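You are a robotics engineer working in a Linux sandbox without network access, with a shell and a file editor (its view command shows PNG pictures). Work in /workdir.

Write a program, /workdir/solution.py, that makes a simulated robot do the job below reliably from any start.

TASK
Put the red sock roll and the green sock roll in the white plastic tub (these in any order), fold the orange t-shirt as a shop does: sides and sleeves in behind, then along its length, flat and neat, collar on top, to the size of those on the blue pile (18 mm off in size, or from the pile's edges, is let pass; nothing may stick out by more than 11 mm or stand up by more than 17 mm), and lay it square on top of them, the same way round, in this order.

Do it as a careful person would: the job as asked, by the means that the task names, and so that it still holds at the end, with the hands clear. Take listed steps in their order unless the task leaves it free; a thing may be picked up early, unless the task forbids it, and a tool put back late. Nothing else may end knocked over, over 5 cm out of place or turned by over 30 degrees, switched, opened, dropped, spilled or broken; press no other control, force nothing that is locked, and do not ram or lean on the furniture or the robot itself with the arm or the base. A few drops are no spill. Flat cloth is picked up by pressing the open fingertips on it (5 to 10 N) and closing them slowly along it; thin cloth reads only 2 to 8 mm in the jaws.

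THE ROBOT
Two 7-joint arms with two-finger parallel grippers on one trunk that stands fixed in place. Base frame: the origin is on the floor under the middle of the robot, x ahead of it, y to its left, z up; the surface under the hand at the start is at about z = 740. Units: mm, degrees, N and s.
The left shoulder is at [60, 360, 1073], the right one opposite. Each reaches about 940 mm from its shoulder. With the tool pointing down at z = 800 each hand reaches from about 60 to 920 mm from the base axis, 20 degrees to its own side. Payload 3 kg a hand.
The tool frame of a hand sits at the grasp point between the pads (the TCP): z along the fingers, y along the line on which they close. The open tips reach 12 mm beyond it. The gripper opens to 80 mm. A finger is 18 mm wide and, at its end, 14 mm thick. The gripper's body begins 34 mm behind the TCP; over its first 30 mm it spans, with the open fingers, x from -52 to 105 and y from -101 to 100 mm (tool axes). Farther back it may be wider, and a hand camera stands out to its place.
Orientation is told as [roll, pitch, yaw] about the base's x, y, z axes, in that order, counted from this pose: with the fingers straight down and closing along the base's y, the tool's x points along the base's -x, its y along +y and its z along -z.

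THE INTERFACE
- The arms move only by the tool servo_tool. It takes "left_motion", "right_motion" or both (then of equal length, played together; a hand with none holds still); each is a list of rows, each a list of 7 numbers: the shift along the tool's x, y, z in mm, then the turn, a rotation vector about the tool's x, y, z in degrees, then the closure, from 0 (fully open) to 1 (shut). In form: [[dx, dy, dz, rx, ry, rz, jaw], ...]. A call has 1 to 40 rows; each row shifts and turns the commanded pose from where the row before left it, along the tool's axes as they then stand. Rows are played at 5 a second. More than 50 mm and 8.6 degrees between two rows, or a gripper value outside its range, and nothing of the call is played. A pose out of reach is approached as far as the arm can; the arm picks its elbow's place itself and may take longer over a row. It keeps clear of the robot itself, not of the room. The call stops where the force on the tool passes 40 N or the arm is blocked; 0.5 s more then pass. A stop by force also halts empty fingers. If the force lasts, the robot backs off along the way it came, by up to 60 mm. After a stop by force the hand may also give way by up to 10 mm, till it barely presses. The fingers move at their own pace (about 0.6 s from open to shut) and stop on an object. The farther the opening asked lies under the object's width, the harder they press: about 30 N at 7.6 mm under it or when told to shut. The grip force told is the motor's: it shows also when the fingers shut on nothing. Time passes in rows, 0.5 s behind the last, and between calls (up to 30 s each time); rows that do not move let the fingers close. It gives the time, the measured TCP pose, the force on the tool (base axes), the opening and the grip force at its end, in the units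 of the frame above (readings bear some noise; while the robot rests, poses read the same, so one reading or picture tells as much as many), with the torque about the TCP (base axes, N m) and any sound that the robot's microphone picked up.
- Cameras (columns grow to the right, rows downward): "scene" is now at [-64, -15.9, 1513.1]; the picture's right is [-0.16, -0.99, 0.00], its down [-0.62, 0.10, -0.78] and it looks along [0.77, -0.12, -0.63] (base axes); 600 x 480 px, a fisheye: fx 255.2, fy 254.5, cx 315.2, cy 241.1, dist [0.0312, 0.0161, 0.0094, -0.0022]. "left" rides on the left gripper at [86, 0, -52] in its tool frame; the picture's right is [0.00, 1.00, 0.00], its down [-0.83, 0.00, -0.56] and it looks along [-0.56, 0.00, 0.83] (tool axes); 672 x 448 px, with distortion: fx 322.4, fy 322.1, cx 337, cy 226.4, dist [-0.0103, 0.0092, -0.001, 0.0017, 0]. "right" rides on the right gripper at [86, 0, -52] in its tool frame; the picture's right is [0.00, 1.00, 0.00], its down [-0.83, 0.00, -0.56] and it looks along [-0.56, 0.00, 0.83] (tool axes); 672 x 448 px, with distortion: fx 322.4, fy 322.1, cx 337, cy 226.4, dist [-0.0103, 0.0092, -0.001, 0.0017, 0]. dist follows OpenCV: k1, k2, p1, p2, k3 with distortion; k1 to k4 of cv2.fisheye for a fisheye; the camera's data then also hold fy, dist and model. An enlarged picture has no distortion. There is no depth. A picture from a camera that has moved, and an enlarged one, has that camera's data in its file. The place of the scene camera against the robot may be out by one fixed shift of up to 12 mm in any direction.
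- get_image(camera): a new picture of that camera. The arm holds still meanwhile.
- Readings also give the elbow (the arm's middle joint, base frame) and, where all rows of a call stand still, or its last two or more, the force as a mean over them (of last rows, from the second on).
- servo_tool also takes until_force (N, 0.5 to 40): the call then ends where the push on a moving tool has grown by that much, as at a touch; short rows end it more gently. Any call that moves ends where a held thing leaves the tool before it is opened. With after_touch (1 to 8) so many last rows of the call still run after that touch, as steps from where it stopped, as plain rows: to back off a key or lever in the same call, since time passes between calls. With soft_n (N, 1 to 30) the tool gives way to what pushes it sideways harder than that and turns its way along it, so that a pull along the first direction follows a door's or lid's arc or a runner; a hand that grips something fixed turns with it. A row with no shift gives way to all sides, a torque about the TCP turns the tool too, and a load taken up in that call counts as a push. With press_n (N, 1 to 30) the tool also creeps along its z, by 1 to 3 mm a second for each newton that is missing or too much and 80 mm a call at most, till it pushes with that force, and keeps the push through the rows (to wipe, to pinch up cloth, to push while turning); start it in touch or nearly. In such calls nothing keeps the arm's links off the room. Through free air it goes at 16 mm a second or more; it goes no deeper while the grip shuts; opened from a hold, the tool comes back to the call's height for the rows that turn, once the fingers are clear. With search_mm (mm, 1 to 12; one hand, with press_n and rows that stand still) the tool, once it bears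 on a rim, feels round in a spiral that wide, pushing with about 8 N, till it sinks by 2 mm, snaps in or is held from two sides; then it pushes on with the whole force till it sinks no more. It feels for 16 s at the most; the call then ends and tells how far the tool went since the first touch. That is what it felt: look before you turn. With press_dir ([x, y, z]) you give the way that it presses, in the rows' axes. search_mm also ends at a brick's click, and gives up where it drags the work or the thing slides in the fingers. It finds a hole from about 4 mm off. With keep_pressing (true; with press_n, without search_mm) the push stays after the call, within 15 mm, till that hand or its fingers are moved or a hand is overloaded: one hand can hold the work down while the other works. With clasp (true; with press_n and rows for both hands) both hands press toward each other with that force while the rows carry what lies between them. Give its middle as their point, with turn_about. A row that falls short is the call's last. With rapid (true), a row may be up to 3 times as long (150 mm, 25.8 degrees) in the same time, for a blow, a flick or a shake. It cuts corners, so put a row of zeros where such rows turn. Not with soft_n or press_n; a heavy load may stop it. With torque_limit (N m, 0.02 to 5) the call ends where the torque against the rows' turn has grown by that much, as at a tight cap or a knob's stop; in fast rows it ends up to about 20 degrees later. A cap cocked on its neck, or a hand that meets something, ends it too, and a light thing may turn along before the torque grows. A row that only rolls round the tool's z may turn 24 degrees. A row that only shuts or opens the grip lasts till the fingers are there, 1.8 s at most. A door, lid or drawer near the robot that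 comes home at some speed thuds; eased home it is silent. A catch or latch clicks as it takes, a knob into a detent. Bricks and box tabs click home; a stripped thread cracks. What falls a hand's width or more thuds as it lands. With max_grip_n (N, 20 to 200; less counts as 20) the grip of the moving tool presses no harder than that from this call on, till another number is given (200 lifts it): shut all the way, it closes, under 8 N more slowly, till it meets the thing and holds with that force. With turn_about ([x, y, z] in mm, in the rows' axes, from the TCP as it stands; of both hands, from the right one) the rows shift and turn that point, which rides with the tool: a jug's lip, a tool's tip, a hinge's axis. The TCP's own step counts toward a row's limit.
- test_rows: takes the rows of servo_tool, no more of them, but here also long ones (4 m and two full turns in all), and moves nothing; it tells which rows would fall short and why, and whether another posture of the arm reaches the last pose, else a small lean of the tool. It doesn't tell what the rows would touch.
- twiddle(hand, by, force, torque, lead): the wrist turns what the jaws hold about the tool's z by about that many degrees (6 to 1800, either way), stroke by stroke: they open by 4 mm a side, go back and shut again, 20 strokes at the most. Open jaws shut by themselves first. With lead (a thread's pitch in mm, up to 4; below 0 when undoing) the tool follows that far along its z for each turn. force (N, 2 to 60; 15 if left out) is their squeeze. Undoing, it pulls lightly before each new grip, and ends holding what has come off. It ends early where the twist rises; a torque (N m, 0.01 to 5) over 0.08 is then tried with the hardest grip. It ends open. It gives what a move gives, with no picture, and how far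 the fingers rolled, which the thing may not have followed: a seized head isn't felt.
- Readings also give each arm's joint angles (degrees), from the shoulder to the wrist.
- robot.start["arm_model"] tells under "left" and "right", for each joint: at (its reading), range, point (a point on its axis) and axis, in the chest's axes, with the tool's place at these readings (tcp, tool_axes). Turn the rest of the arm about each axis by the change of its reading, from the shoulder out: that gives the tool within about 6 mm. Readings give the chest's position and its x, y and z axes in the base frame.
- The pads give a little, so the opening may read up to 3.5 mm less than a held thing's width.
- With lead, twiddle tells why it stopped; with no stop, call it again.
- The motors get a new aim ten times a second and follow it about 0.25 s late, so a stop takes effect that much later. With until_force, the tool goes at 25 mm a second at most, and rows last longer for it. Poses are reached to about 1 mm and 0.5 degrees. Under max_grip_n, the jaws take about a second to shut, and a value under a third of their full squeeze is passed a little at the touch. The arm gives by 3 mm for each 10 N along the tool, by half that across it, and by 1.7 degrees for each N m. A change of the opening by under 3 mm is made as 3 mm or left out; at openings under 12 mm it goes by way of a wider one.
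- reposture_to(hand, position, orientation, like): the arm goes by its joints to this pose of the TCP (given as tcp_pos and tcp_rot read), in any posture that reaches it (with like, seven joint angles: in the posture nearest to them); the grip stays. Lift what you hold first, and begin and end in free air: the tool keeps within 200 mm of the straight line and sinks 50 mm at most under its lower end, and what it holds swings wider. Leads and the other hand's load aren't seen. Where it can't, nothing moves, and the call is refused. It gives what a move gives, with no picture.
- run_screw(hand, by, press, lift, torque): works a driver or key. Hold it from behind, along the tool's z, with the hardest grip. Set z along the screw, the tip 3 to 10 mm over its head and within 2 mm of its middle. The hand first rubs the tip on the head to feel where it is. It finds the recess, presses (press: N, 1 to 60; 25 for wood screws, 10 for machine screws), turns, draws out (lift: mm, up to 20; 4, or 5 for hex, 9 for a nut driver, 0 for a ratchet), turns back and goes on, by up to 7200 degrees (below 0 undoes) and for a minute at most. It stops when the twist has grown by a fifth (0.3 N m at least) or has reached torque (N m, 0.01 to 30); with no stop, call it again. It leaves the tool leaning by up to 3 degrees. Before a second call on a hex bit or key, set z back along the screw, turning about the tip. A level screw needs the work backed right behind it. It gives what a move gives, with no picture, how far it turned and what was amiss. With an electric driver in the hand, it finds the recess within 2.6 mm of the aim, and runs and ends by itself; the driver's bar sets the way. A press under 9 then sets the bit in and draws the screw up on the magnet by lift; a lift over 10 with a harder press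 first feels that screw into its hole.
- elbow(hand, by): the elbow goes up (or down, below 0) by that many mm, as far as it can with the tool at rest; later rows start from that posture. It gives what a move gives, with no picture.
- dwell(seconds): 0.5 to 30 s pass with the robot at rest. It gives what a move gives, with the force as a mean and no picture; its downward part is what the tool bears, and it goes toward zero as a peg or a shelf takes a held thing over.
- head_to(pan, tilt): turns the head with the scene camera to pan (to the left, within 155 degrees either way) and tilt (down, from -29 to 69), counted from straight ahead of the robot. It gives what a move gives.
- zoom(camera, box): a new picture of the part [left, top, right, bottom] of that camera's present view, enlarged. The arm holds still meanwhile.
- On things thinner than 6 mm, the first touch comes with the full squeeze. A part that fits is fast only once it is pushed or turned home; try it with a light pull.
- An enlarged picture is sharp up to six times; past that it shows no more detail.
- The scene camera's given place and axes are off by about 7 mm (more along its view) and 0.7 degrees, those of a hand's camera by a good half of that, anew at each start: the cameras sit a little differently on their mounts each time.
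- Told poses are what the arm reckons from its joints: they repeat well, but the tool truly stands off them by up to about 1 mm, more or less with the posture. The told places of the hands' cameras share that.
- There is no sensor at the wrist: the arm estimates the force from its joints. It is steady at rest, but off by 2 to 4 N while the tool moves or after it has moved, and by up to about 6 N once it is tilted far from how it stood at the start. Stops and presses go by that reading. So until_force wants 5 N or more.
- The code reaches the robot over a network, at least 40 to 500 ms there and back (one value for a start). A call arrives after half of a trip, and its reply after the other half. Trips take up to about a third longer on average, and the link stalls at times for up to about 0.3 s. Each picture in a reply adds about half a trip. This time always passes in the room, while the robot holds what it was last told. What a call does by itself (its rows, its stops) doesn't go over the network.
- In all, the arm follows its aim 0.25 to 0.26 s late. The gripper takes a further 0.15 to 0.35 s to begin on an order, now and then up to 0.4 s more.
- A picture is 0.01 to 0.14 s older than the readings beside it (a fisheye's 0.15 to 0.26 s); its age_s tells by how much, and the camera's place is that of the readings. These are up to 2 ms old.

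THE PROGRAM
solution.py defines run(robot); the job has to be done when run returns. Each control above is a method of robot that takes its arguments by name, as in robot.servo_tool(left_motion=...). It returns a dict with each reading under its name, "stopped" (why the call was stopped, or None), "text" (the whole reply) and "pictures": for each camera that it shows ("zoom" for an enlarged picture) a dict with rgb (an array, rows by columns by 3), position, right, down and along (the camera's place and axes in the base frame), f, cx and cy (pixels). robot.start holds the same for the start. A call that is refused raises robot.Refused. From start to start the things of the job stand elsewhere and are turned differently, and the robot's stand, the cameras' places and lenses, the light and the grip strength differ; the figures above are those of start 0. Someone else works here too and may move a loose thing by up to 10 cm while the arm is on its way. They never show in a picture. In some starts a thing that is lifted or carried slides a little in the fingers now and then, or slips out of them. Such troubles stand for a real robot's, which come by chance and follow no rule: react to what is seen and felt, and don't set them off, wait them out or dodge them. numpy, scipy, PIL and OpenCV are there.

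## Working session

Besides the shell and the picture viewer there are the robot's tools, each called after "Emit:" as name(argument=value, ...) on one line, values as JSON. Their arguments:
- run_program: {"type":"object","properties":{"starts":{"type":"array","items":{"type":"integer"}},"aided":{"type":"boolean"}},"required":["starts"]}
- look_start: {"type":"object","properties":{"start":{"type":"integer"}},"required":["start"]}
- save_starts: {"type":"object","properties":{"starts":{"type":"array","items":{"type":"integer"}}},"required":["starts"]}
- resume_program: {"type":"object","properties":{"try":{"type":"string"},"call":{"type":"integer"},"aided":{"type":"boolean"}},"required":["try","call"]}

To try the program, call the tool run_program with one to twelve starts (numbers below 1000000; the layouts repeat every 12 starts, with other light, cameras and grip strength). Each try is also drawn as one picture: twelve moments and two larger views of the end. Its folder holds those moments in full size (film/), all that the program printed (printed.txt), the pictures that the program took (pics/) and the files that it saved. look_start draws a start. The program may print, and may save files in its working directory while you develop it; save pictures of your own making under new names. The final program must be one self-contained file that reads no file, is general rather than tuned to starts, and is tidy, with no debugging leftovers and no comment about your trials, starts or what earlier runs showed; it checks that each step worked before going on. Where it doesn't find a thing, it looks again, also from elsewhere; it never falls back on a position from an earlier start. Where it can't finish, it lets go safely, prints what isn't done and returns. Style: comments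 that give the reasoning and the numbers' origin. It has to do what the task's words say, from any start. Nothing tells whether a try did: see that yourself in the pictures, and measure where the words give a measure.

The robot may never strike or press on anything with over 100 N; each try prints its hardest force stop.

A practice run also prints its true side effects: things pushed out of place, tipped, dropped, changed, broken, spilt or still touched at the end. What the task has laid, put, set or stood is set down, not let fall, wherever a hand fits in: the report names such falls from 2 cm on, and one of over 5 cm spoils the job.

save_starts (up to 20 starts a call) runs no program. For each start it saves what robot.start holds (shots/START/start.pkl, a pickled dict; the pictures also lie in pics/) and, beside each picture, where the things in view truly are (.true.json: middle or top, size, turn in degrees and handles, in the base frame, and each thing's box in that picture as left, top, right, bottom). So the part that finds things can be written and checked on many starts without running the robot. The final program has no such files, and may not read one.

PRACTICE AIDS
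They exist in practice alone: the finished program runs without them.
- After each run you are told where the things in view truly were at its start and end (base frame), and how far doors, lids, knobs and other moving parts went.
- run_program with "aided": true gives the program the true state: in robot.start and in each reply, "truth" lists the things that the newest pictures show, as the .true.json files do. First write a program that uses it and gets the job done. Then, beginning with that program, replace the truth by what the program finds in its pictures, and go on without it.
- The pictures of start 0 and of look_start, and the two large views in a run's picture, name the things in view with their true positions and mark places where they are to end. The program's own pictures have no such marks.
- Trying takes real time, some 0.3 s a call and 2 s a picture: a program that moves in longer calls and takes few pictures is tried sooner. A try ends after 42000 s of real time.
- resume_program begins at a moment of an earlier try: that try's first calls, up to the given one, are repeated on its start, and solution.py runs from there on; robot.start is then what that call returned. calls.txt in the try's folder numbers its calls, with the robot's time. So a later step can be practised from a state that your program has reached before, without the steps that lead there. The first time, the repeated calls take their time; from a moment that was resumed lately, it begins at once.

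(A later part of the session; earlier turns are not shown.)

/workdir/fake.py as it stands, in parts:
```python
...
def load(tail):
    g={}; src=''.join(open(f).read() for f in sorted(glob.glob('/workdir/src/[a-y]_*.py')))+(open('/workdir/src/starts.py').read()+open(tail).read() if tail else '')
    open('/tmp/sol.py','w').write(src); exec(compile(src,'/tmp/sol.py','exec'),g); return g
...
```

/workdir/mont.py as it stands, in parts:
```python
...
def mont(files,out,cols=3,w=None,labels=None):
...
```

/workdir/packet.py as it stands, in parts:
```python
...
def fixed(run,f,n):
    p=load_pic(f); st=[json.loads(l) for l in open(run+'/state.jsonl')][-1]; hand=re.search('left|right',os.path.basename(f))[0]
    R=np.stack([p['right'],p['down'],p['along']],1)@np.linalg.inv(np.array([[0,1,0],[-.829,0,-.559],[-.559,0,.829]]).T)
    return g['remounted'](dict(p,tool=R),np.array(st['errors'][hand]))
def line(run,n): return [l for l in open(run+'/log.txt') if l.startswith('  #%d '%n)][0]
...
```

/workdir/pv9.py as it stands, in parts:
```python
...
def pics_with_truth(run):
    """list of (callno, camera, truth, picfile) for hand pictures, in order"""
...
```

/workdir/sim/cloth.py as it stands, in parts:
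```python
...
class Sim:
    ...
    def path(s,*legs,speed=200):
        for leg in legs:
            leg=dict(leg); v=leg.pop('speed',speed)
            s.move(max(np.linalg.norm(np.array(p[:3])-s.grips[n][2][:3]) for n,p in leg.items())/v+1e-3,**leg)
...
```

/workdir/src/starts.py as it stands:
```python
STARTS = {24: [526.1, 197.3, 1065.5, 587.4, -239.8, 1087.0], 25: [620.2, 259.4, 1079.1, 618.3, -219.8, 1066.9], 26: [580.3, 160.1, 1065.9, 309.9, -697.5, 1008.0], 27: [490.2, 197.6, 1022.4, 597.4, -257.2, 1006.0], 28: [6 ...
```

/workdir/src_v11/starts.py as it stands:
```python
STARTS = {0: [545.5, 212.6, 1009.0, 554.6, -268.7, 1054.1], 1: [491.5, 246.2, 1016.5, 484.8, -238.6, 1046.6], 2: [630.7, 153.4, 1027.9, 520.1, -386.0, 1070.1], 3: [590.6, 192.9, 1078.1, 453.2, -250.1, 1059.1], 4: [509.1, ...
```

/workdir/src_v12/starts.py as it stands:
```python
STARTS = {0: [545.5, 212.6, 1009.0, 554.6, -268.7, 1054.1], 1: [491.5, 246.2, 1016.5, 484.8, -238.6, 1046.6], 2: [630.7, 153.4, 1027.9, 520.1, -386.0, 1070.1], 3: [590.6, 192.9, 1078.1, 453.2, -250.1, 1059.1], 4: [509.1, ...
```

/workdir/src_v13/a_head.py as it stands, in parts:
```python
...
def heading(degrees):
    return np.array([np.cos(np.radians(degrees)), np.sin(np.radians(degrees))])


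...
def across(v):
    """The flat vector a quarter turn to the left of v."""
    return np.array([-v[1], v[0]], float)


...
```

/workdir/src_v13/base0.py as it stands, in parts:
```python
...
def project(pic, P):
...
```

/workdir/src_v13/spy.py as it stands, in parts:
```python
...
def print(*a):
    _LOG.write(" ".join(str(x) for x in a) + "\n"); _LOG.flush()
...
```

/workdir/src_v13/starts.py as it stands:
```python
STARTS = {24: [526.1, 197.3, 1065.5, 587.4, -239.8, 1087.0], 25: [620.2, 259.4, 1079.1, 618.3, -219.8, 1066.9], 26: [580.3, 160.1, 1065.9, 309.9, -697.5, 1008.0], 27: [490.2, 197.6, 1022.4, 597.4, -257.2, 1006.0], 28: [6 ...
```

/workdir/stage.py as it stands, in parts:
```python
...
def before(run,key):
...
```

```bash
cd /workdir && cat src/c_vision.py src/d_cell.py
```

```text
# ---------------------------------------------------------------- seeing
# Pictures are redrawn as plans: views from straight above of a level plane, GRID mm to a pixel,
# with the far side up and the robot's left on the left.

GRID = 1.5
PLAN_X = 1270.0 - GRID * np.arange(560)
PLAN_Y = 750.0 - GRID * np.arange(1060)


def project(picture, points):
    """Column and row at which points of the base frame appear in a picture."""
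    d = np.asarray(points, float) - picture["position"]
    depth = np.maximum(d @ picture["along"], 1e-6)
    x, y = d @ picture["right"] / depth, d @ picture["down"] / depth
    if picture.get("model") == "fisheye":
        r = np.hypot(x, y) + 1e-9
        t, k = np.arctan(r), picture["dist"]
        s = t * (1 + k[0] * t ** 2 + k[1] * t ** 4 + k[2] * t ** 6 + k[3] * t ** 8) / r
        x, y = x * s, y * s
    elif "dist" in picture:
        k1, k2, p1, p2, k3 = picture["dist"]
        r2 = np.minimum(x * x + y * y, 4.0)
        s = 1 + k1 * r2 + k2 * r2 ** 2 + k3 * r2 ** 3
        x, y = (x * s + 2 * p1 * x * y + p2 * (r2 + 2 * x * x), y * s + p1 * (r2 + 2 * y * y) + 2 * p2 * x * y)
    return picture["cx"] + picture["f"] * x, picture["cy"] + picture.get("fy", picture["f"]) * y


def to_base(rows, columns):
    return np.stack([PLAN_X[0] - GRID * np.asarray(rows), PLAN_Y[0] - GRID * np.asarray(columns)], -1)


def to_plan(points):
    """Column and row in a plan of flat points."""
    points = np.asarray(points, float)
    return np.stack([(PLAN_Y[0] - points[..., 1]) / GRID, (PLAN_X[0] - points[..., 0]) / GRID], -1)


def plan(picture, z, layer):
    """A layer (an array the size of the picture) redrawn on the level plane at height z."""
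    grid = np.stack(np.broadcast_arrays(PLAN_X[:, None], PLAN_Y[None, :], z), -1).astype(np.float32)
    u, v = project(picture, grid)
    return cv2.remap(layer, u.astype(np.float32), v.astype(np.float32), cv2.INTER_LINEAR)


def unhidden(picture):
    """Pixels of a hand camera that its own open fingers, low on both sides, cannot cover."""
    v, u = np.indices(picture["rgb"].shape[:2])
    down, aside = (v - picture["cy"]) / picture["f"], np.abs(u - picture["cx"]) / picture["f"]
    return (down < 0.245) | (aside < 0.32) | (aside > 0.4 + down)


def tints(picture):
    """Log red/green, log blue/green and log brightness, each less that of the wooden top.

    Ratios do not change in a shadow, and taking the wood's off removes the camera's colour cast.
    """
    logs = np.log(cv2.GaussianBlur(picture["rgb"], (0, 0), 0.7).astype(np.float32) + 3)
    t = np.dstack([logs[..., 0] - logs[..., 1], logs[..., 2] - logs[..., 1], logs[..., 1]])
    # The wood is sought among the pixels that show the plane of the top within the arms' reach.
    # Under all casts its ratios lie near 0.22 and -0.33, so the search starts there.
    u, v = project(picture, np.mgrid[560:1100:6, -450:350:6, TABLE:TABLE + 1].reshape(3, -1).T)
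    seen = (u >= 0) & (u < t.shape[1]) & (v >= 0) & (v < t.shape[0])
    some, wood = t[v[seen].astype(int), u[seen].astype(int)], np.array([0.22, -0.33, 4.8])
    for spread in (0.13, 0.09, 0.06):
        near = (np.abs(some[:, :2] - wood[:2]).max(1) < spread) & (some[:, 2] > 4.0)
        if near.sum() > 50:
            wood = np.median(some[near], axis=0)
    return t - wood.astype(np.float32)


def coloured(picture, colour):
    """Mask of a colour. The bounds lie about half way between its tints and the wood's (0, 0)."""
    red, blue, light = np.moveaxis(tints(picture), -1, 0)
    if colour == "orange":                    # tints about (0.16, -0.41)
        mask = (red - blue > 0.27) & (blue < -0.14) & (red > -0.02) & (red < 0.45) & (light > -2.0)
    elif colour == "red":                     # (0.73, 0.23)
        mask = (red > 0.42) & (light > -1.8)
    elif colour == "green":                   # (-0.66, -0.15)
        mask = (red < -0.3) & (blue < 0.12) & (red + blue < -0.35) & (light > -1.8)
    elif colour == "blue":                    # (-0.48, 0.6), against grey as well
        mask = (blue - red > 0.72) & (blue > 0.35)
    elif colour == "wood":
        mask = (np.abs(red) < 0.13) & (np.abs(blue) < 0.14) & (light > -1.0)
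    else:                                     # white or grey, (-0.2, 0.25)
        mask = (blue - red > 0.2) & (blue - red < 0.72) & (blue > 0.08) & (light > -1.6)
    return mask.astype(np.float32)


def patches(mask, least):
    """The connected patches of a plan mask with at least that area (mm2), largest first."""
    count, labels, stats, _ = cv2.connectedComponentsWithStats(mask.astype(np.uint8), connectivity=4)
    order = sorted(range(1, count), key=lambda k: -stats[k, cv2.CC_STAT_AREA])
    return [labels == k for k in order if stats[k, cv2.CC_STAT_AREA] * GRID ** 2 >= least]


def points_of(mask):
    return to_base(*np.nonzero(mask))


def opened(mask, size):
    disc = cv2.getStructuringElement(cv2.MORPH_ELLIPSE, (size, size))
    return cv2.morphologyEx(mask.astype(np.uint8), cv2.MORPH_OPEN, disc) > 0


def box_round(points, top):
    middle, (a, b), turn = cv2.minAreaRect(points.astype(np.float32))
    return Box(middle, wrap(turn if a >= b else turn + 90, 180), max(a, b) + GRID, min(a, b) + GRID, top)


# Colour, the lowest and highest level of its outline, its top, its rough length and width, and by
# what share these may be off. A roll is oval, so its width depends on how it lies.
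THINGS = {
    "red sock roll": ("red", 754.0, 770.0, 785.0, 66.0, 42.0, 0.4),
    "green sock roll": ("green", 754.0, 770.0, 785.0, 66.0, 42.0, 0.4),
    "tub": ("grey", 750.0, 785.0, 785.0, 182.0, 129.0, 0.25),
    "basket": ("grey", 750.0, 800.0, 800.0, 310.0, 234.0, 0.15),
    "pile": ("blue", 750.0, 776.0, 781.0, 230.0, 207.0, 0.2),
    "full pile": ("blue", 750.0, 790.0, 781.0, 240.0, 214.0, 0.45),
}
# What lies in or on a thing belongs to its footprint.
CONTENTS = {"basket": ("orange",), "tub": ("red", "green"), "full pile": ("orange",)}


def find_box(picture, name, left_edge=np.inf):
    """The footprint of a thing that is wholly in view, or None.

    Redrawn at its top's height, a thing's sides smear toward the camera; redrawn at its foot's,
    away from it. What both plans share is the footprint. Past the table's left edge lies the room,
    which is as grey as the basket.
    """
    colour, low, high, top, length, width, leeway = THINGS[name]
    mask, clear = coloured(picture, colour), unhidden(picture).astype(np.float32)
    for content in CONTENTS.get(name, ()):
        mask = np.maximum(mask, cv2.dilate(coloured(picture, content), np.ones((5, 5))))
    shared = (plan(picture, low, mask * clear) > 0.5) & (plan(picture, high, mask * clear) > 0.5) & (PLAN_Y < left_edge)
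    unseen = np.minimum(plan(picture, low, clear), plan(picture, high, clear)) < 0.5
    unseen = cv2.dilate(unseen.astype(np.uint8), np.ones((5, 5))) > 0
    for patch in patches(opened(binary_fill_holes(shared), 19 if name == "basket" else 3), 0.45 * length * width):
        box = box_round(points_of(patch), top)
        # A thing that touches the edge of the view may be cut off, so its size must fit closely.
        allowed = 0.06 if (patch & unseen).any() else leeway
        if max(abs(box.length / length - 1), abs(box.width / width - 1)) < allowed:
            return box
    return None


def table_edges(picture):
    """The front and the left edge of the top, as far as the picture shows it."""
    top = points_of(patches(opened(plan(picture, TABLE, coloured(picture, "wood")) > 0.5, 7), 0.0)[0])
    return np.percentile(top[:, 0], 0.3) - GRID, np.percentile(top[:, 1], 99.85) + GRID


def remounted(picture, error):
    """The picture's camera data corrected by a mount error (shift in mm, turn in degrees; tool axes)."""
    tool = picture["tool"]
    turn = tool @ Rotation.from_rotvec(error[3:], degrees=True).as_matrix() @ tool.T
    return dict(picture, position=picture["position"] + tool @ error[:3],
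                **{axis: turn @ picture[axis] for axis in ("right", "down", "along")})


def wood_grain(picture):
    """The grain of the bare top in the plan, and where it can be trusted."""
    t = tints(picture)
    bare = (np.abs(t[..., :2]).max(-1) < 0.16) & unhidden(picture)
    bare = cv2.morphologyEx(bare.astype(np.uint8), cv2.MORPH_CLOSE, np.ones((3, 3)))
    light = plan(picture, TABLE, np.ascontiguousarray(t[..., 2]))
    trusted = cv2.erode((plan(picture, TABLE, bare.astype(np.float32)) > 0.9).astype(np.uint8), np.ones((13, 13)))
    return (cv2.GaussianBlur(light, (0, 0), 0.8) - cv2.GaussianBlur(light, (0, 0), 4.0)) * trusted, trusted


def grain_matches(first, second, half=22, search=18):
    """Pairs of flat points that show the same spot of grain in two plans, with how sharply they fit."""
    (grain, trusted), (other, also) = first, second
    share = cv2.blur((trusted & also).astype(np.float32), (2 * half + 1, 2 * half + 1))
    edge, pairs = half + search, []
    for i in range(edge, share.shape[0] - edge, half):
        for j in range(edge, share.shape[1] - edge, half):
            if share[i, j] < 0.9:
                continue
            score = cv2.matchTemplate(other[i - edge:i + edge + 1, j - edge:j + edge + 1],
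                                      grain[i - half:i + half + 1, j - half:j + half + 1], cv2.TM_CCORR_NORMED)
            r, c = np.unravel_index(np.argmax(score), score.shape)
            if score[r, c] < 0.4 or min(r, c) == 0 or max(r, c) == 2 * search:
                continue
            # A parabola through the peak gives its place between pixels and its sharpness.
            before, after = np.array([score[r - 1, c], score[r, c - 1]]), np.array([score[r + 1, c], score[r, c + 1]])
            bend = 2 * score[r, c] - before - after + 1e-6
            shift = np.array([r, c]) - search + (after - before) / (2 * bend)
            pairs.append((to_base(i, j), to_base(i + shift[0], j + shift[1]), np.sqrt(bend)))
    return pairs


def mount_errors(pictures):
    """Each hand camera's error on its mount, from views of the top with the wrists turned differently.

    The told places are off by about 4 mm and 0.4 degrees, which is over 10 mm on the table. The
    true mounts are those with which all views put each spot of grain in the same place.
    """
    part = {"left": slice(0, 6), "right": slice(6, 12)}
    likely = np.tile([4.0] * 3 + [0.4] * 3, 2)
    errors = np.zeros(12)
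    for search in (18, 5):
        views = [remounted(p, errors[part[p["hand"]]]) for p in pictures]
        grains = [wood_grain(v) for v in views]
        links = []
        for a in range(len(views)):
            for b in range(a):
                pairs = grain_matches(grains[a], grains[b], search=search)
                if pairs:
                    here, there, weight = map(np.array, zip(*pairs))
                    rays = [(np.c_[flat, np.full(len(flat), TABLE)] - views[k]["position"]) @ camera_axes(views[k])
                            for k, flat in ((a, here), (b, there))]
                    links.append((a, b, *rays, weight))
        if not links:
            break

        def misfit(trial):
            cameras = [remounted(p, trial[part[p["hand"]]]) for p in pictures]
            rest = [(on_table(cameras[a], ra) - on_table(cameras[b], rb)) * w * 3 for a, b, ra, rb, w in links]
            return np.concatenate([r.ravel() for r in rest] + [trial / likely])

        errors = least_squares(misfit, errors, loss="cauchy" if search < 10 else "soft_l1", x_scale=likely).x
    return {hand: errors[part[hand]] for hand in HANDS}


def camera_axes(picture):
    return np.stack([picture["right"], picture["down"], picture["along"]], 1)


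def on_table(picture, rays):
    rays = rays @ camera_axes(picture).T
    return picture["position"][:2] + rays[:, :2] * ((TABLE - picture["position"][2]) / rays[:, 2:])


def relief(pictures, box, level):
    """Flat points within a box and the cloth's height above the level there, from three pictures taken apart.

    Each is redrawn on one plane after another. Where a plane meets the cloth, its grain agrees in all of them.
    """
    along, aside = np.mgrid[-box.length / 2:box.length / 2, -box.width / 2:box.width / 2]
    flat = box.middle + along[..., None] * heading(box.turn) + aside[..., None] * across(heading(box.turn))
    lights = [np.log(p["rgb"].astype(np.float32).mean(2) + 3) for p in pictures]
    heights, scores = np.arange(0.0, 80.0), []
    for height in heights:
        grains = []
        for picture, light in zip(pictures, lights):
            u, v = project(picture, np.dstack([flat, np.full(along.shape, level + height)]))
            drawn = cv2.remap(light, u.astype(np.float32), v.astype(np.float32), cv2.INTER_CUBIC)
            grain = cv2.GaussianBlur(drawn, (0, 0), 1.0) - cv2.GaussianBlur(drawn, (0, 0), 3.5)
            grains.append(grain / np.sqrt(cv2.GaussianBlur(grain * grain, (0, 0), 4.0) + 1e-6))
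        scores.append(cv2.GaussianBlur(np.mean([grains[k] * grains[k - 1] for k in range(3)], axis=0), (0, 0), 6.0))
    # A true match scores 0.5 to 0.8, a chance one about 0.2. The median takes out lone errors.
    sure = opened(np.max(scores, axis=0) > 0.38, 7)
    best = cv2.medianBlur(np.where(sure, np.argmax(scores, axis=0), 0).astype(np.uint8), 9)
    return flat[sure], heights[best[sure]]


# ---------------------------------------------------------------- the work place

CLEAR = TABLE + 115                           # tips at this height pass over all that is on the table
PILE_SIZE = (241.0, 214.0)                    # the pile's footprint as seen, and the rounds of its edges


class Cell:
    """The robot at its table: its arms, its corrected cameras and what it has found there."""

    def __init__(self, robot):
        self.robot = robot
        self.arms = Arms(robot)
        self.errors = {h: np.zeros(6) for h in HANDS}
        self.boxes = {}                       # where the things are now
        self.home = {}                        # where those were that have been pushed aside
        self.front = None                     # x of the table's front edge
        self.left_edge = np.inf               # y of its left edge
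        self.lane = None                      # y of the middle of the shirt when it lies open
        self.hem = None                       # and of its hem

    def picture(self, hand):
        raw = self.robot.get_image(camera=hand)["pictures"][hand]
        return remounted(dict(raw, hand=hand, tool=tool_axes(self.arms.at(hand))), self.errors[hand])

    def parked(self, hand):
        """High on the hand's own side, out of the other's way."""
        return pose((500.0, 540.0 * SIDE[hand]), TABLE + 290)

    def viewpoint(self, hand, y, lean=-10.0):
        """Leaned back a little at this height, the camera sees from the table's front edge to x = 930."""
        y = np.clip(y * SIDE[hand], -100.0, 540.0) * SIDE[hand]
        return pose((670.0, y), TABLE + 363, lean=(lean, 0.0))

    def travel(self, **goals):
        """Take empty hands to poses in free air, rising first where they are low."""
        here = {h: self.arms.at(h) for h in goals}
        low = {h: changed(p, z=CLEAR) for h, p in here.items() if p[2] < CLEAR - 5}
        self.arms.must(*([low] if low else []), goals)

    def rest(self):
        """Part the empty hands, each toward its own side, and park them with their wrists unwound."""
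        self.arms.go({h: changed(p, z=max(p[2], CLEAR)) for h in HANDS for p in [self.arms.at(h)]},
                     {h: changed(p, xy=(p[0], np.clip(p[1] + 130 * SIDE[h], -540, 540)), z=max(p[2], CLEAR + 50))
                      for h in HANDS for p in [self.arms.at(h)]})
        for hand in HANDS:
            self.arms.reposture(hand, self.parked(hand), [0, -5, 0, 135, 0, 50, 0])

    def view_from(self, hand, p):
        goals, other = {hand: p}, OTHER[hand]
        if abs(self.arms.at(other)[1] - p[1]) < 330 and not self.arms.holds(other):
            goals[other] = self.parked(other)
        self.travel(**goals)
        return self.picture(hand)

    def view(self, hand, y, lean=-10.0):
        return self.view_from(hand, self.viewpoint(hand, y, lean))

    def view_down(self, hand, xy, level):
        """A picture from 320 mm straight above a point. The lean keeps the fingers out of a folded shirt's way."""
        return self.view_from(hand, pose(xy + np.array([45.0, 0.0]), level + 230, lean=(-20.0, 0.0)))

    def find(self, name, hand, picture=None):
        """Look for a thing: in the picture at hand, where it was last seen, then along the table."""
        box = find_box(picture, name, self.left_edge) if picture else None
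        places = [(hand, self.boxes[name].middle[1])] if name in self.boxes else []
        places += [(h, y * SIDE[h]) for h in (hand, OTHER[hand]) for y in (330.0, 130.0, 530.0)]
        for h, y in places:
            # The middle of the view lies at x = 770 with the hand upright, and 6.4 mm farther for each degree of lean.
            x = self.boxes[name].middle[0] if name in self.boxes else 860.0 if name == "tub" else 720.0
            first = np.clip((x - 770) / 6.4, -26.0, 14.0)
            for lean in (first, first + (12 if first > 0 else -10)):
                box = box or find_box(self.view(h, y, lean), name, self.left_edge)
        if box is None:
            raise Trouble("the %s was not found" % name)
        if "pile" in name and name in self.boxes:     # its outline does not tell its collar from its sides
            box = box.turned_like(self.boxes[name].turn)
        self.boxes[name] = box
        return box

    def survey(self):
        """Calibrate both hand cameras on the bare middle of the table, then find its edges and the things."""
        pictures = []
        for hand in HANDS:
            side = SIDE[hand]
            for goal in (pose((640.0, 130.0 * side), TABLE + 358, 0.0, lean=(-10.0, 0.0)),
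                         pose((660.0, 60.0 * side), TABLE + 218, -90.0 * side),
                         pose((705.0, 40.0 * side), TABLE + 248, -180.0 * side, lean=(25.0, 0.0))):
                self.arms.must({hand: goal, OTHER[hand]: self.parked(OTHER[hand])})
                pictures.append(self.picture(hand))
        self.errors = mount_errors(pictures)
        self.front = self.arms.front = table_edges(remounted(pictures[0], self.errors["left"]))[0]
        self.travel(**{h: self.viewpoint(h, 350.0 * SIDE[h], -6.0) for h in HANDS})
        picture = self.picture("left")
        self.left_edge = table_edges(picture)[1]
        self.find("basket", "left", picture)
        self.find("pile", "right", self.picture("right"))

    def obstacles(self):
        return [self.boxes[name] for name in ("basket", "pile", "tub") if name in self.boxes]

    def push(self, name, hand, contact, goal):
        """Bring the hand against a thing, push that to the box goal and look where it is.

        contact(box, play) is the hand's pose against the box, or that many mm short of it. Both
        open fingers bear on the thing, 94 mm apart, so that it takes the hand's turn as well.
        """
        arms, box = self.arms, self.boxes[name]
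        self.home.setdefault(name.split()[-1], box)
        start, end = contact(box, 18.0), contact(goal, 0.0)
        self.travel(**{hand: changed(start, z=CLEAR + 20)})
        arms.must({hand: changed(start, z=box.top + 40), "speed": 30})
        if arms.go({hand: start}, until_force=12):
            arms.go({hand: contact(box, 0.0), "speed": 9})
            # A light thing judders as it slides, which can trip the force stop. One that is blocked gets no farther.
            for _ in range(4):
                before = arms.at(hand)
                if arms.go({hand: end, "speed": 11}) or np.linalg.norm(arms.at(hand)[:2] - before[:2]) < 10:
                    break
            here = arms.at(hand)
            arms.go({hand: changed(here, xy=here[:2] + (contact(goal, 12.0) - end)[:2])})
            self.boxes[name] = goal.moved(goal.middle + here[:2] - end[:2], goal.turn)
        return self.find(name, hand)

    def move_basket(self, goal, within):
        """Push the empty basket away by its near wall, or draw it back by the inside of that wall."""
        def contact(box, play):
            # Half a finger is 9 mm. The tips reach 22 mm below the rim, so the body stays above it.
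            beyond = -7 - play if way[0] > 0 else 20 + play
            return pose(box.middle + (beyond - box.length / 2) * heading(box.turn), box.top - 22, box.turn)

        for _ in range(3):
            way = goal.middle - self.boxes["basket"].middle
            if np.linalg.norm(way) > within:
                self.push("basket", "left", contact, goal)

    def push_pile(self, name, face, goal):
        """Push the pile by its lower shirt, which carries what lies on it. The face is counted in quarter turns from the fold's."""
        # The folded shirts narrow toward the fold, so their sides slant by about 4 degrees.
        slant = (0, 86, 180, -86)[face]
        # The lean keeps all but the tips off the upper layers, and a full pile has more of them. The wrist
        # cannot wind so far that the camera is always on the outside, and over the pile it needs more lean.
        flip, lean = (0, 15.0) if wrap(goal.turn + slant) > -45 else (180, 22.0)
        lean += 9.0 * (name == "full pile")

        def contact(box, play):
            inward = wrap(box.turn + slant)
            xy = box.middle - (PILE_SIZE[face % 2] / 2 + 4 + play) * heading(inward)
            return pose(xy, TABLE + 11, inward + flip, OPEN, lean * heading(inward))

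        seen = self.push(name, "right", contact, goal)
        self.boxes["pile"] = self.boxes["pile"].moved(seen.middle, seen.turn)

    def move_pile(self, name, goal, within):
        """Push the pile until it is seen within that many mm of the box goal, and half as many degrees."""
        self.travel(left=self.parked("left"))
        for _ in range(4):
            box = self.boxes[name] = self.boxes["pile"]
            way = goal.middle - box.middle
            if np.linalg.norm(way) < within and abs(goal.turn - box.turn) < within / 2:
                return
            # The far face is out of reach.
            face = max((k for k in range(4) if heading(box.turn + 90 * k)[0] > -0.7), key=lambda k: way @ heading(box.turn + 90 * k))
            inward = heading(goal.turn + 90 * face)
            # It takes a run to steer the pile or to turn it. What is too much is pushed back next.
            run = max(1.5 * abs(way @ across(inward)), 2.5 * abs(goal.turn - box.turn))
            extra = max(0.0, run - way @ inward) if abs(inward[1]) > 0.7 else 0.0
            self.push_pile(name, face, goal.moved(goal.middle + extra * inward, goal.turn))
```

```bash
cd /workdir && cat t_rel.py; echo ------; cat packet.py; echo -----; cat src/spy.py src/x21.py; echo ----; cat lg.py
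```

```text
from hm2 import *
ims=[];lab=[]
for s in (12,13,14,15,16,17,18,19,21,22):
    run='runs/025_start%d'%s; P=pics_with_truth(run); b=before(run,'stereo')[0]; k=P.index(b)
    pics=[fixed(run,f,n) for n,c,t,f in P[k-2:k+1]]
    l=line(run,b[0]); m=re.search(r'BLUE (\[.*?\]) (\S+)',l); c0=ast.literal_eval(m[1])
    x0,x1,y0,y1=c0[0]-130,c0[0]+130,c0[1]-120,c0[1]+120
    H,Q=relief(pics,x0,x1,y0,y1,np.arange(781,850,1.0),res=1.0)
    c=cv2.applyColorMap(((H-781).clip(0,50)*5.1).astype(np.uint8),cv2.COLORMAP_JET)[...,::-1].copy()
    ims.append(c); lab.append('s%d top %d'%(s,int(re.search(r' top (\d+)',l)[1])-781))
    ims.append(np.dstack([(Q.clip(0,1)*255).astype(np.uint8)]*3)); lab.append('Q med %.2f p5 %.2f'%(np.median(Q[30:170,40:-40]),np.percentile(Q[30:170,40:-40],5)))
mont(ims,'view/a.png',6,labels=lab)
------
"""python3 packet.py RUN starts... : plan of the packet on the pile"""
from stage import *
import json
def fixed(run,f,n):
    p=load_pic(f); st=[json.loads(l) for l in open(run+'/state.jsonl')][-1]; hand=re.search('left|right',os.path.basename(f))[0]
    R=np.stack([p['right'],p['down'],p['along']],1)@np.linalg.inv(np.array([[0,1,0],[-.829,0,-.559],[-.559,0,.829]]).T)
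    return g['remounted'](dict(p,tool=R),np.array(st['errors'][hand]))
def line(run,n): return [l for l in open(run+'/log.txt') if l.startswith('  #%d '%n)][0]
if __name__=='__main__':
    ims=[];lab=[]
    for s in sys.argv[2:]:
        run='runs/%s_start%s'%(sys.argv[1],s)
        for n,c,t,f in before(run,'packet'):
            l=line(run,n); m=re.search(r'BLUE (\[.*?\]) (\S+)',l); c0=ast.literal_eval(m[1]) if m else [668,-250]
            im=planview(fixed(run,f,n),c0[0]-150,c0[0]+170,c0[1]-160,c0[1]+160,z=792,res=0.7,marks=t or ())
            if m:
                b=g['Box'](c0,float(m[2]),215,244,0).corners(); cv2.polylines(im,[np.c_[(c0[1]+160-b[:,1])/0.7,(c0[0]+170-b[:,0])/0.7].astype(np.int32)],True,(255,0,0),1)
            tz=re.search(r'top (\d+)',l); ims.append(im); lab.append('s%s top %s'%(s,tz[1] if tz else ''))
    mont(ims,'view/a.png',4,labels=lab)
-----


import time as _time, json as _json
_LOG = open("log.txt", "a"); _ST = open("state.jsonl", "a")
def print(*a):
    _LOG.write(" ".join(str(x) for x in a) + "\n"); _LOG.flush()
np.set_printoptions(precision=1, suppress=True, linewidth=200)
PEEK = globals().get("PEEK", False)
_CELL = []
_init = Cell.__init__
def _init2(self, robot):
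    _init(self, robot); _CELL.append(self)
Cell.__init__ = _init2
def _box(b): return [list(map(float, b.middle)), float(b.turn), float(b.length), float(b.width), float(b.top)]
def _dump(n):
    if _CELL:
        c = _CELL[-1]
        _ST.write(_json.dumps(dict(n=n, errors={h: list(map(float, e)) for h, e in c.errors.items()}, boxes={k: _box(b) for k, b in c.boxes.items()},
            home={k: _box(b) for k, b in getattr(c, "home", {}).items()}, front=None if c.front is None else float(c.front), left_edge=float(min(c.left_edge, 9999)), lane=float(getattr(c, "lane", 0) or 0), hem=float(c.hem or 0),
            yaw={h: float(v) for h, v in c.arms.yaw.items()}, opening={h: float(v) for h, v in c.arms.opening.items()})) + "\n"); _ST.flush()
def restore(robot, s):
    c = Cell(robot); c.errors = {h: np.array(e) for h, e in s["errors"].items()}; c.boxes = {k: Box(*b) for k, b in s["boxes"].items()}
    c.home = {k: Box(*b) for k, b in s["home"].items()}; c.front = c.arms.front = s["front"]; c.left_edge = s.get("left_edge", 9999); c.lane = s["lane"]; c.hem = s["hem"]; c.arms.yaw = s["yaw"]; c.arms.opening = s["opening"]
    robot._n = s["n"]
    return c
def peek(cell, box=(165, 70, 465, 370)):
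    cell.robot.zoom(camera="scene", box=list(box))
class Spy:
    def __init__(self, robot):
        self._r = robot; self.start = robot.start; self.Refused = robot.Refused; self._t = robot.start["time"]; self._n = 0; self._w = _time.time()
    def __getattr__(self, name):
        def call(**k):
            _dump(self._n)
            r = getattr(self._r, name)(**k); self._n += 1
            s = "  #%d %s t=%.1f(+%.1f) w=%.0f" % (self._n, name[:5], r.get("time", self._t), r.get("time", self._t) - self._t, _time.time() - self._w); self._t = r.get("time", self._t)
            if name == "servo_tool":
                s += " %dr " % len(k.get("left_motion") or k.get("right_motion")) + " ".join(n for n in k if "motion" not in n)
                for h in HANDS:
                    if h + "_motion" in k:
                        s += " %s%s%s w%.1f F%s" % (h[0].upper(), np.round(r[h + "_tcp_pos"]).astype(int), np.round(r[h + "_tcp_rot"]).astype(int), r[h + "_width"], np.round(r[h + "_ft_force"]).astype(int)) + " e%s" % np.round(r[h + "_elbow"]).astype(int) + (" q%s" % np.round(r[h + "_joint angles"]).astype(int) if abs(r["left_tcp_pos"][1] - r["right_tcp_pos"][1]) < 100 else "")
                s += " " + " ".join(l[:170] for l in r["text"].split("\n") if not l.startswith(("time", "left_", "right_", "chest", "head", "left joints", "right joints", "truth", "stops so far")))
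            elif name in ("elbow", "reposture_to"):
                h = k["hand"]; s += " %s %s%s e%s q%s " % (h, np.round(r[h + "_tcp_pos"]).astype(int), np.round(r[h + "_tcp_rot"]).astype(int), np.round(r[h + "_elbow"]).astype(int), np.round(r[h + "_joint angles"]).astype(int))
                s += " ".join(l[:170] for l in r["text"].split("\n") if not l.startswith(("time", "left_", "right_", "chest", "head", "left joints", "right joints", "truth", "stops so far")))
            elif name in ("get_image", "zoom"):
                s += " " + k["camera"]
                for t in r.get("truth") or []:
                    if "orange" in t.get("name", "") and t["lies_open"] != 0.19: s += " TRUTH %s top %d open %.2f" % (np.array(t["own_corners"] + [t["neck"]]).astype(int).tolist(), t["top_z"], t["lies_open"]) + (" CORNERS %s" % np.array(t["corners"]).astype(int).tolist() if t["lies_open"] < 0.65 else "")
                    if "blue" in t.get("name", "") and t["centre"][2] > 765: s += " BLUE %s %s" % (t["centre"][:2], t["yaw"])
            print(s)
            if PEEK and name == "servo_tool" and not set(k) & {"press_n"} and any(0.8 < r[h + "_width"] < 14 and r[h + "_tcp_pos"][2] > 880 for h in HANDS):
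                self.zoom(camera="scene", box=[165, 70, 465, 370])
            return r
        return call
_run = run
def run(robot):
    spy = Spy(robot)
    try:
        if robot.start['time'] == 0 and globals().get("HEAD", True): spy.head_to(pan=3, tilt=35)
        _run(spy)
    except Exception:
        import traceback; print(traceback.format_exc()); raise
    finally:
        _dump(spy._n)

import time as _t
def note(what, *a):
    print(what, *[("[%s %.1f m%.1f]" % (x.origin, x.turn, x.misfit)) if isinstance(x, Lie) else "[%s %.1f %.0fx%.0f]" % (x.middle, x.turn, x.length, x.width) if isinstance(x, Box) else str(np.round(np.array(x, float), 3 if np.size(x) == 1 else 0).tolist()) for x in a])

def which(robot):
    for n, p in STARTS.items():
        if np.linalg.norm(np.array(p) - np.r_[robot.start["left_tcp_pos"], robot.start["right_tcp_pos"]]) < 2: return n

class Cutoff(BaseException): pass
FORCE, CUTOFF, _T0 = None, 1e9, _t.time()
_real_run, _go = run, Arms.go
def _go2(self, *a, **k):
    if _t.time() - _T0 > CUTOFF: raise Cutoff()
    return _go(self, *a, **k)
Arms.go = _go2
def _forced(name):
    old = globals()[name]
    def new(cell, *a):
        global FORCE, PEEK
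        if FORCE == name:
            FORCE = None; PEEK = True
            if name == "pat_flat": old(cell, *a)
            if name == "fold_in_half": note("strip", lengthwise(look(cell, "left", cell.hem - 150, TABLE + 8))[0])
            raise Trouble("FORCED at " + name)
        return old(cell, *a)
    globals()[name] = new
for _name in ("fold_in_half", "bring_pile", "pat_flat"): _forced(_name)
_near = fold_near_side
def fold_near_side(cell, *a):
    global PEEK
    PEEK = False
    return _near(cell, *a)
_let_go = let_go
def let_go(cell):
    global PEEK
    PEEK = True; print("let_go")
    return _let_go(cell)

def run(robot):
    global FORCE, CUTOFF, PEEK
    n = which(robot)
    FORCE = {24: "fold_in_half", 25: "bring_pile", 26: "pat_flat", 28: "fold_in_half", 31: "bring_pile", 32: "pat_flat", 33: "pat_flat"}.get(n)
    again = n and not FORCE
    if n: CUTOFF = 16500
    print("variant", n, FORCE)
    try:
        _real_run(robot)
        print("DONE")
        if again:
            cell = _CELL[-1]; basket = cell.boxes["basket"]; PEEK = True
            cell.move_basket(basket.moved((905 + basket.length / 2, max(basket.middle[1], 240.0)), 0.0), 25.0)
            stack_shirt(cell); print("DONE AGAIN")
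    except Cutoff:
        print("CUTOFF")
    except (Trouble, Lost) as t:
        print("FAILED", t)
----
import sys,re,glob
run=sys.argv[1]; keys=sys.argv[2].split(',') if len(sys.argv)>2 and sys.argv[2] else None
for d in sorted(glob.glob('runs/%s_start*'%run)):
    if len(sys.argv)>3 and d.split('start')[1] not in sys.argv[3:]: continue
    print('==',d); w=n=t=''
    for l in open(d+'/log.txt'):
        m=re.match(r'\s+#(\d+) \S+ t=([\d.]+).* w=(\d+)',l)
        if m: n,t,w=m[1],m[2],m[3]; continue
        if keys is None or (l.startswith(tuple(keys)) if keys[0]!='-' else not l.startswith(tuple(keys[1:]))): print('#%s w%s'%(n,w),l.rstrip()[:150])
```

```bash
cd /workdir && python3 lg.py 027 "stereo,pat,top" 25 26 28 | cut -c1-200 | head -120
```

```text
== runs/027_start25
== runs/027_start26
#181 w6395 stereo 0.976 [17.0, 24.0, 30.0, 35.0, 54.0, 70.0] [100.0, -79.0]
#181 w6395 pat 70.0 [105.0, -82.0]
#185 w6577 pat 39.0 [-84.0, -59.0]
#189 w6748 pat 34.0 [-28.0, 84.0]
#193 w6926 pat 32.0 [-88.0, 3.0]
#203 w7130 stereo 0.984 [16.0, 22.0, 27.0, 29.0, 41.0, 48.0] [96.0, -89.0]
#203 w7130 pat 48.0 [103.0, -88.0]
#207 w7324 pat 43.0 [94.0, 93.0]
#211 w7542 pat 31.0 [108.0, -34.0]
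#221 w7754 stereo 0.987 [17.0, 22.0, 27.0, 30.0, 32.0, 77.0] [-108.0, 57.0]
#221 w7754 pat 77.0 [-108.0, 58.0]
#225 w7913 pat 71.0 [106.0, -78.0]
#235 w8094 stereo 0.984 [14.0, 22.0, 26.0, 29.0, 31.0, 70.0] [106.0, -76.0]
== runs/027_start28
#226 w9552 stereo 0.99 [15.0, 23.0, 32.0, 37.0, 71.0, 79.0] [101.0, 5.0]
#226 w9552 pat 79.0 [105.0, 4.0]
#230 w9705 pat 71.0 [100.0, -94.0]
#234 w9855 pat 40.0 [-56.0, 82.0]
#238 w10057 pat 36.0 [-92.0, 36.0]
#248 w10264 stereo 0.987 [14.0, 21.0, 27.0, 32.0, 34.0, 72.0] [96.0, -95.0]
#248 w10264 pat 72.0 [98.0, -94.0]
#252 w10415 pat 35.0 [-40.0, -77.0]
#256 w10627 pat 33.0 [-75.0, -60.0]
#260 w10928 pat 32.0 [-12.0, 88.0]
#270 w11141 stereo 0.995 [14.0, 20.0, 24.0, 27.0, 30.0, 69.0] [100.0, -95.0]
#270 w11141 pat 69.0 [105.0, -92.0]
#280 w11309 stereo 0.993 [16.0, 22.0, 25.0, 29.0, 32.0, 79.0] [102.0, 7.0]
```

```bash
cd /workdir && cat stage.py | head -60; cat > t_st.py <<'EOF'
"""python3 t_st.py RUN starts...: stereo maps at each 'stereo' note"""
from packet import *
import pickle
def cases(runid, starts):
    for s in starts:
        run='runs/%s_start%s'%(runid,s)
        if not os.path.exists(run+'/log.txt'): continue
        P=pics_with_truth(run); states={}
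        for l in open(run+'/state.jsonl'):
            d=json.loads(l); states[d['n']]=d
        for b in before(run,'stereo'):
            k=P.index(b); pics=[fixed(run,f,n) for n,c,t,f in P[k-2:k+1]]
            l=line(run,b[0]); tz=re.search(r' top (\d+)',l)
            st=states[max(n for n in states if n<=b[0])]
            yield s,b[0],pics,g['Box'](*st['boxes']['pile']),(int(tz[1])-781 if tz else -1)
if __name__=='__main__':
    C=list(cases(sys.argv[1],sys.argv[2:]))
    pickle.dump([(s,n,p,vars(b),t) for s,n,p,b,t in C],open('st_%s.pkl'%sys.argv[1],'wb'))
    print(len(C))
EOF
./build.sh src/starts.py src/x21.py; python3 t_st.py 027 24 25 26 27 28 29 30 31 32 33 34 35
```

```text
"""python3 stage.py RUN key starts... : plan views of the picture logged just before the note line `key`"""
from pv9 import *
import sys
def before(run,key):
    pics=pics_with_truth(run); last=None; out=[]; k=0
    for l in open(run+'/log.txt'):
        m=re.match(r'\s+#(\d+) (get_i|zoom)',l)
        if m:
            if m[2]=='get_i': last=pics[k]
            k+=1
        elif l.startswith(key): out.append(last)
    return out
if __name__=='__main__':
    ims=[];lab=[]
    for s in sys.argv[3:]:
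        for n,c,t,f in before('runs/%s_start%s'%(sys.argv[1],s),sys.argv[2]):
            ims.append(planview(load_pic(f),480,980,-200,440,res=1.0,marks=t or ())); lab.append('s%s #%d'%(s,n))
    mont(ims,'view/a.png',3,labels=lab)
38
```

```bash
cd /workdir && cat > t_st2.py <<'EOF'
from packet import *
import pickle, time
C=pickle.load(open('st_027.pkl','rb'))
Box=g['Box']; heading=g['heading']; across=g['across']; project=g['project']
def volume(pictures, box, level, heights):
    along, aside = np.mgrid[-box.length / 2:box.length / 2, -box.width / 2:box.width / 2]
    flat = box.middle + along[..., None] * heading(box.turn) + aside[..., None] * across(heading(box.turn))
    lights = [np.log(p["rgb"].astype(np.float32).mean(2) + 3) for p in pictures]
    oranges=[g['coloured'](p,'orange') for p in pictures]
    scores=[];orr=[]
    for height in heights:
        grains = [];o=[]
        for picture, light, orange in zip(pictures, lights, oranges):
            u, v = project(picture, np.dstack([flat, np.full(along.shape, level + height)]))
            u,v=u.astype(np.float32), v.astype(np.float32)
            drawn = cv2.remap(light, u,v, cv2.INTER_CUBIC)
            o.append(cv2.remap(orange,u,v,cv2.INTER_LINEAR))
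            grain = cv2.GaussianBlur(drawn, (0, 0), 1.0) - cv2.GaussianBlur(drawn, (0, 0), 3.5)
            grains.append(grain / np.sqrt(cv2.GaussianBlur(grain * grain, (0, 0), 4.0) + 1e-6))
        scores.append(cv2.GaussianBlur(np.mean([grains[k] * grains[k - 1] for k in range(3)], axis=0), (0, 0), 6.0))
        orr.append(np.min(o,axis=0))
    return flat,np.array(scores),np.array(orr)
if __name__=='__main__':
    V=[]
    for s,n,pics,b,t in C:
        pile=Box(b['middle'],b['turn'],b['length'],b['width'],b['top'])
        top=Box(pile.middle,pile.turn,260,230,pile.top)
        flat,S,O=volume(pics,top,pile.top,np.arange(0.,80.))
        V.append((s,n,t,S.astype(np.float16),O>0.5))
    pickle.dump(V,open('vol_027.pkl','wb'))
EOF
time python3 t_st2.py && cat > t_st3.py <<'EOF'
from packet import *
import pickle
V=pickle.load(open('vol_027.pkl','rb'))
ims=[];lab=[]
for s,n,t,S,O in V[:int(sys.argv[2])][int(sys.argv[1]):]:
    S=S.astype(np.float32); H=S.argmax(0); Q=S.max(0)
    c=cv2.applyColorMap((H.clip(0,60)*4.25).astype(np.uint8),cv2.COLORMAP_JET)[...,::-1].copy()
    c[Q<0.38]//=3
    cv2.rectangle(c,(20,21),(210,238),(255,255,255),1)
    ims.append(c[::-1,::-1].copy()); lab.append('s%s #%d top %d'%(s,n,t))
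mont(ims,'view/a.png',7,labels=lab)
EOF
python3 t_st3.py 0 21
```

```text
real	0m33.429s
user	0m32.089s
sys	0m1.279s
```

View /workdir/view/a.png

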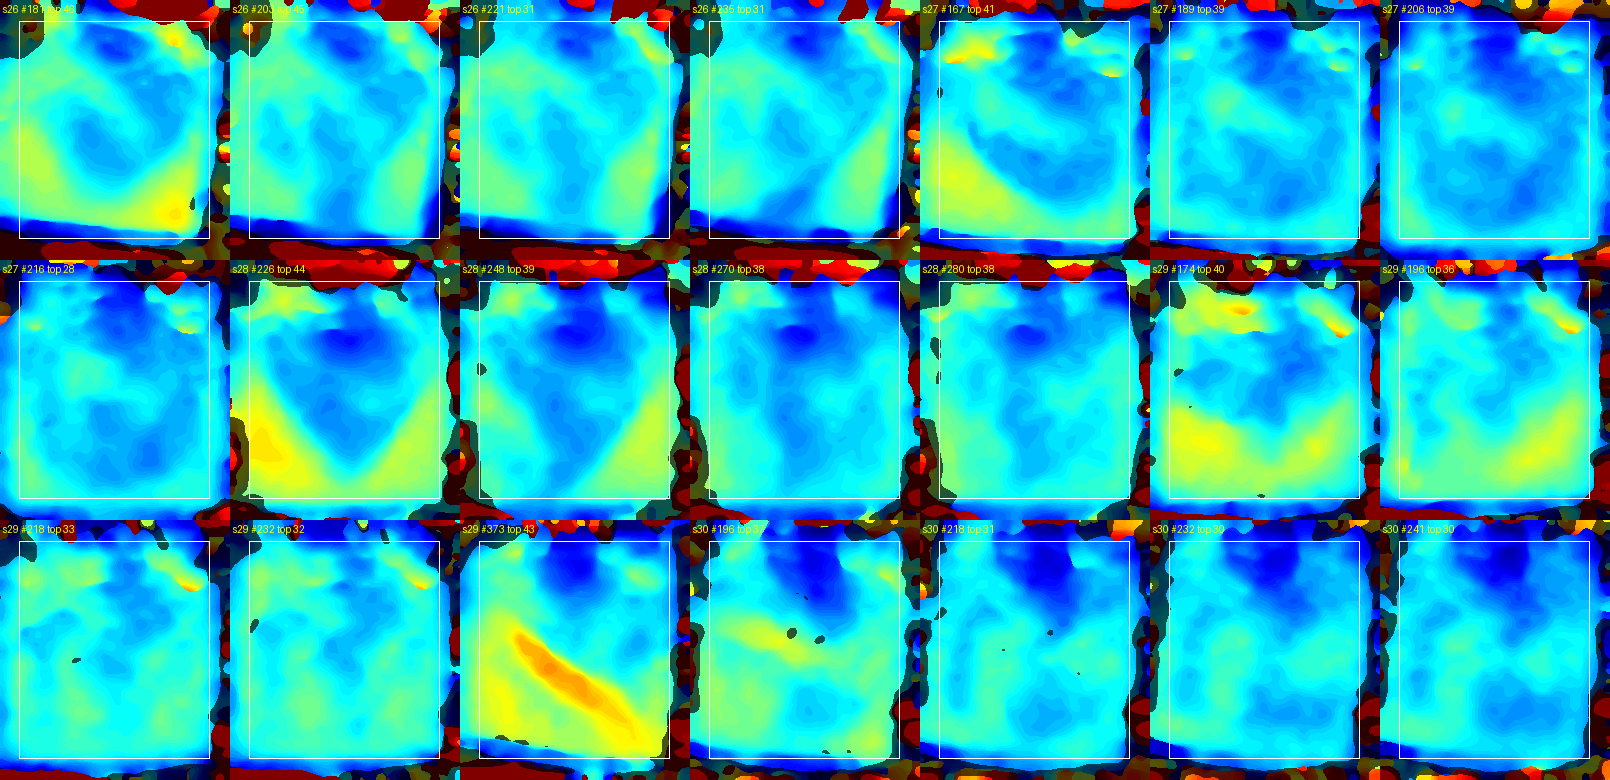

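```bash
cd /workdir && python3 lg.py 027 "stereo,pat" 27 | cut -c1-200; cat > t_st4.py <<'EOF'
from packet import *
import pickle
V=pickle.load(open('vol_027.pkl','rb'))
ims=[];lab=[]
for s,n,t,S,O in V:
    S=S.astype(np.float32); S=np.where(O,S,0); H=S.argmax(0).astype(np.uint8); Q=S.max(0)
    best=cv2.medianBlur(H,5)
    step=cv2.morphologyEx(best,cv2.MORPH_GRADIENT,np.ones((3,3),np.uint8))
    out=[]
    for th in (3,5):
        sure=g['opened']((Q>0.38)&(step<=th),5)
        m=g['patches'](sure,0)[0]
        i,j=np.unravel_index(np.argmax(np.where(m,best,0)),m.shape)
        out.append('%.2f med %d max %d at (%d,%d)'%(m.sum()/241/214,np.median(best[m]),best[m].max(),i-130,j-115))
    print(s,n,'true',t,out)
    c=cv2.applyColorMap((best.clip(0,60)*4.25).astype(np.uint8),cv2.COLORMAP_JET)[...,::-1].copy()
    c[~m]//=4
    ims.append(c[::-1,::-1].copy()); lab.append('s%s #%d top %d'%(s,n,t))
mont(ims,'view/a.png',8,labels=lab)
EOF
python3 t_st4.py
```

```text
== runs/027_start27
#167 w6537 stereo 0.991 [17.0, 22.0, 28.0, 34.0, 37.0, 46.0] [102.0, -65.0]
#167 w6537 pat 46.0 [106.0, -75.0]
#171 w6719 pat 38.0 [71.0, 68.0]
#175 w6902 pat 35.0 [-54.0, 71.0]
#179 w7101 pat 31.0 [-85.0, -86.0]
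#189 w7307 stereo 0.994 [16.0, 20.0, 23.0, 25.0, 28.0, 29.0] [60.0, -73.0]
#206 w7733 stereo 0.995 [14.0, 19.0, 22.0, 25.0, 63.0, 63.0] [96.0, -58.0]
#206 w7733 pat 63.0 [103.0, -55.0]
#216 w7917 stereo 0.998 [16.0, 20.0, 23.0, 26.0, 29.0, 58.0] [98.0, -59.0]
26 181 true 46 ['0.78 med 25 max 39 at (-90,-63)', '0.80 med 25 max 39 at (-90,-63)']
26 203 true 45 ['0.80 med 23 max 33 at (112,61)', '0.82 med 23 max 33 at (112,61)']
26 221 true 31 ['0.81 med 23 max 34 at (72,-77)', '0.83 med 23 max 34 at (72,-77)']
26 235 true 31 ['0.82 med 22 max 31 at (-46,-71)', '0.84 med 22 max 31 at (-46,-71)']
27 167 true 41 ['0.84 med 22 max 39 at (68,75)', '0.87 med 22 max 39 at (68,75)']
27 189 true 39 ['0.89 med 20 max 31 at (60,-72)', '0.91 med 20 max 31 at (60,-72)']
27 206 true 39 ['0.90 med 19 max 30 at (61,79)', '0.93 med 19 max 30 at (61,78)']
27 216 true 28 ['0.89 med 20 max 33 at (57,-76)', '0.92 med 20 max 33 at (57,-76)']
28 226 true 44 ['0.82 med 23 max 39 at (-72,66)', '0.83 med 23 max 39 at (-72,66)']
28 248 true 39 ['0.83 med 21 max 34 at (-64,-70)', '0.84 med 21 max 34 at (-64,-70)']
28 270 true 38 ['0.86 med 21 max 32 at (-99,96)', '0.87 med 21 max 32 at (-99,96)']
28 280 true 38 ['0.84 med 22 max 34 at (70,95)', '0.85 med 22 max 34 at (69,95)']
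29 174 true 40 ['0.80 med 25 max 42 at (76,19)', '0.82 med 25 max 43 at (53,-77)']
29 196 true 36 ['0.84 med 24 max 41 at (57,-77)', '0.86 med 24 max 41 at (57,-77)']
29 218 true 33 ['0.85 med 24 max 41 at (62,-72)', '0.87 med 24 max 41 at (59,-78)']
29 232 true 32 ['0.86 med 24 max 39 at (62,-76)', '0.88 med 24 max 39 at (62,-76)']
29 373 true 43 ['0.80 med 27 max 44 at (-24,22)', '0.83 med 27 max 44 at (-24,22)']
30 196 true 37 ['0.83 med 25 max 36 at (5,23)', '0.85 med 25 max 36 at (5,23)']
30 218 true 31 ['0.85 med 22 max 27 at (-90,70)', '0.87 med 21 max 27 at (-90,70)']
30 232 true 30 ['0.86 med 21 max 29 at (-79,87)', '0.87 med 21 max 29 at (-79,87)']
30 241 true 30 ['0.86 med 20 max 27 at (-87,66)', '0.88 med 20 max 27 at (-87,66)']
32 298 true 41 ['0.85 med 23 max 37 at (87,56)', '0.88 med 23 max 37 at (87,56)']
32 320 true 33 ['0.89 med 23 max 32 at (-89,-74)', '0.92 med 23 max 32 at (-89,-74)']
32 338 true 30 ['0.91 med 22 max 31 at (65,-71)', '0.94 med 22 max 31 at (65,-71)']
32 348 true 31 ['0.91 med 22 max 29 at (42,99)', '0.94 med 22 max 29 at (42,99)']
33 198 true 65 ['0.68 med 28 max 49 at (33,51)', '0.76 med 27 max 49 at (33,51)']
33 220 true 34 ['0.88 med 25 max 35 at (63,75)', '0.89 med 25 max 35 at (63,75)']
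33 242 true 33 ['0.88 med 22 max 33 at (67,70)', '0.90 med 22 max 33 at (66,72)']
33 256 true 32 ['0.87 med 22 max 31 at (71,72)', '0.89 med 22 max 31 at (71,72)']
34 328 true 39 ['0.89 med 15 max 28 at (79,69)', '0.91 med 15 max 28 at (79,69)']
34 342 true 39 ['0.83 med 20 max 36 at (60,89)', '0.85 med 20 max 36 at (60,89)']
34 364 true 33 ['0.91 med 17 max 27 at (97,63)', '0.93 med 17 max 27 at (97,63)']
34 381 true 33 ['0.90 med 18 max 29 at (84,59)', '0.91 med 18 max 29 at (84,59)']
34 391 true 29 ['0.55 med 14 max 22 at (-55,-52)', '0.56 med 14 max 22 at (-55,-52)']
35 185 true 32 ['0.93 med 19 max 32 at (-69,79)', '0.94 med 19 max 32 at (-69,79)']
35 203 true 28 ['0.95 med 17 max 26 at (-98,72)', '0.96 med 17 max 26 at (-98,72)']
35 213 true 28 ['0.95 med 18 max 27 at (-95,86)', '0.96 med 18 max 27 at (-95,86)']
35 223 true 28 ['0.95 med 17 max 26 at (-94,85)', '0.96 med 17 max 26 at (-94,85)']
```

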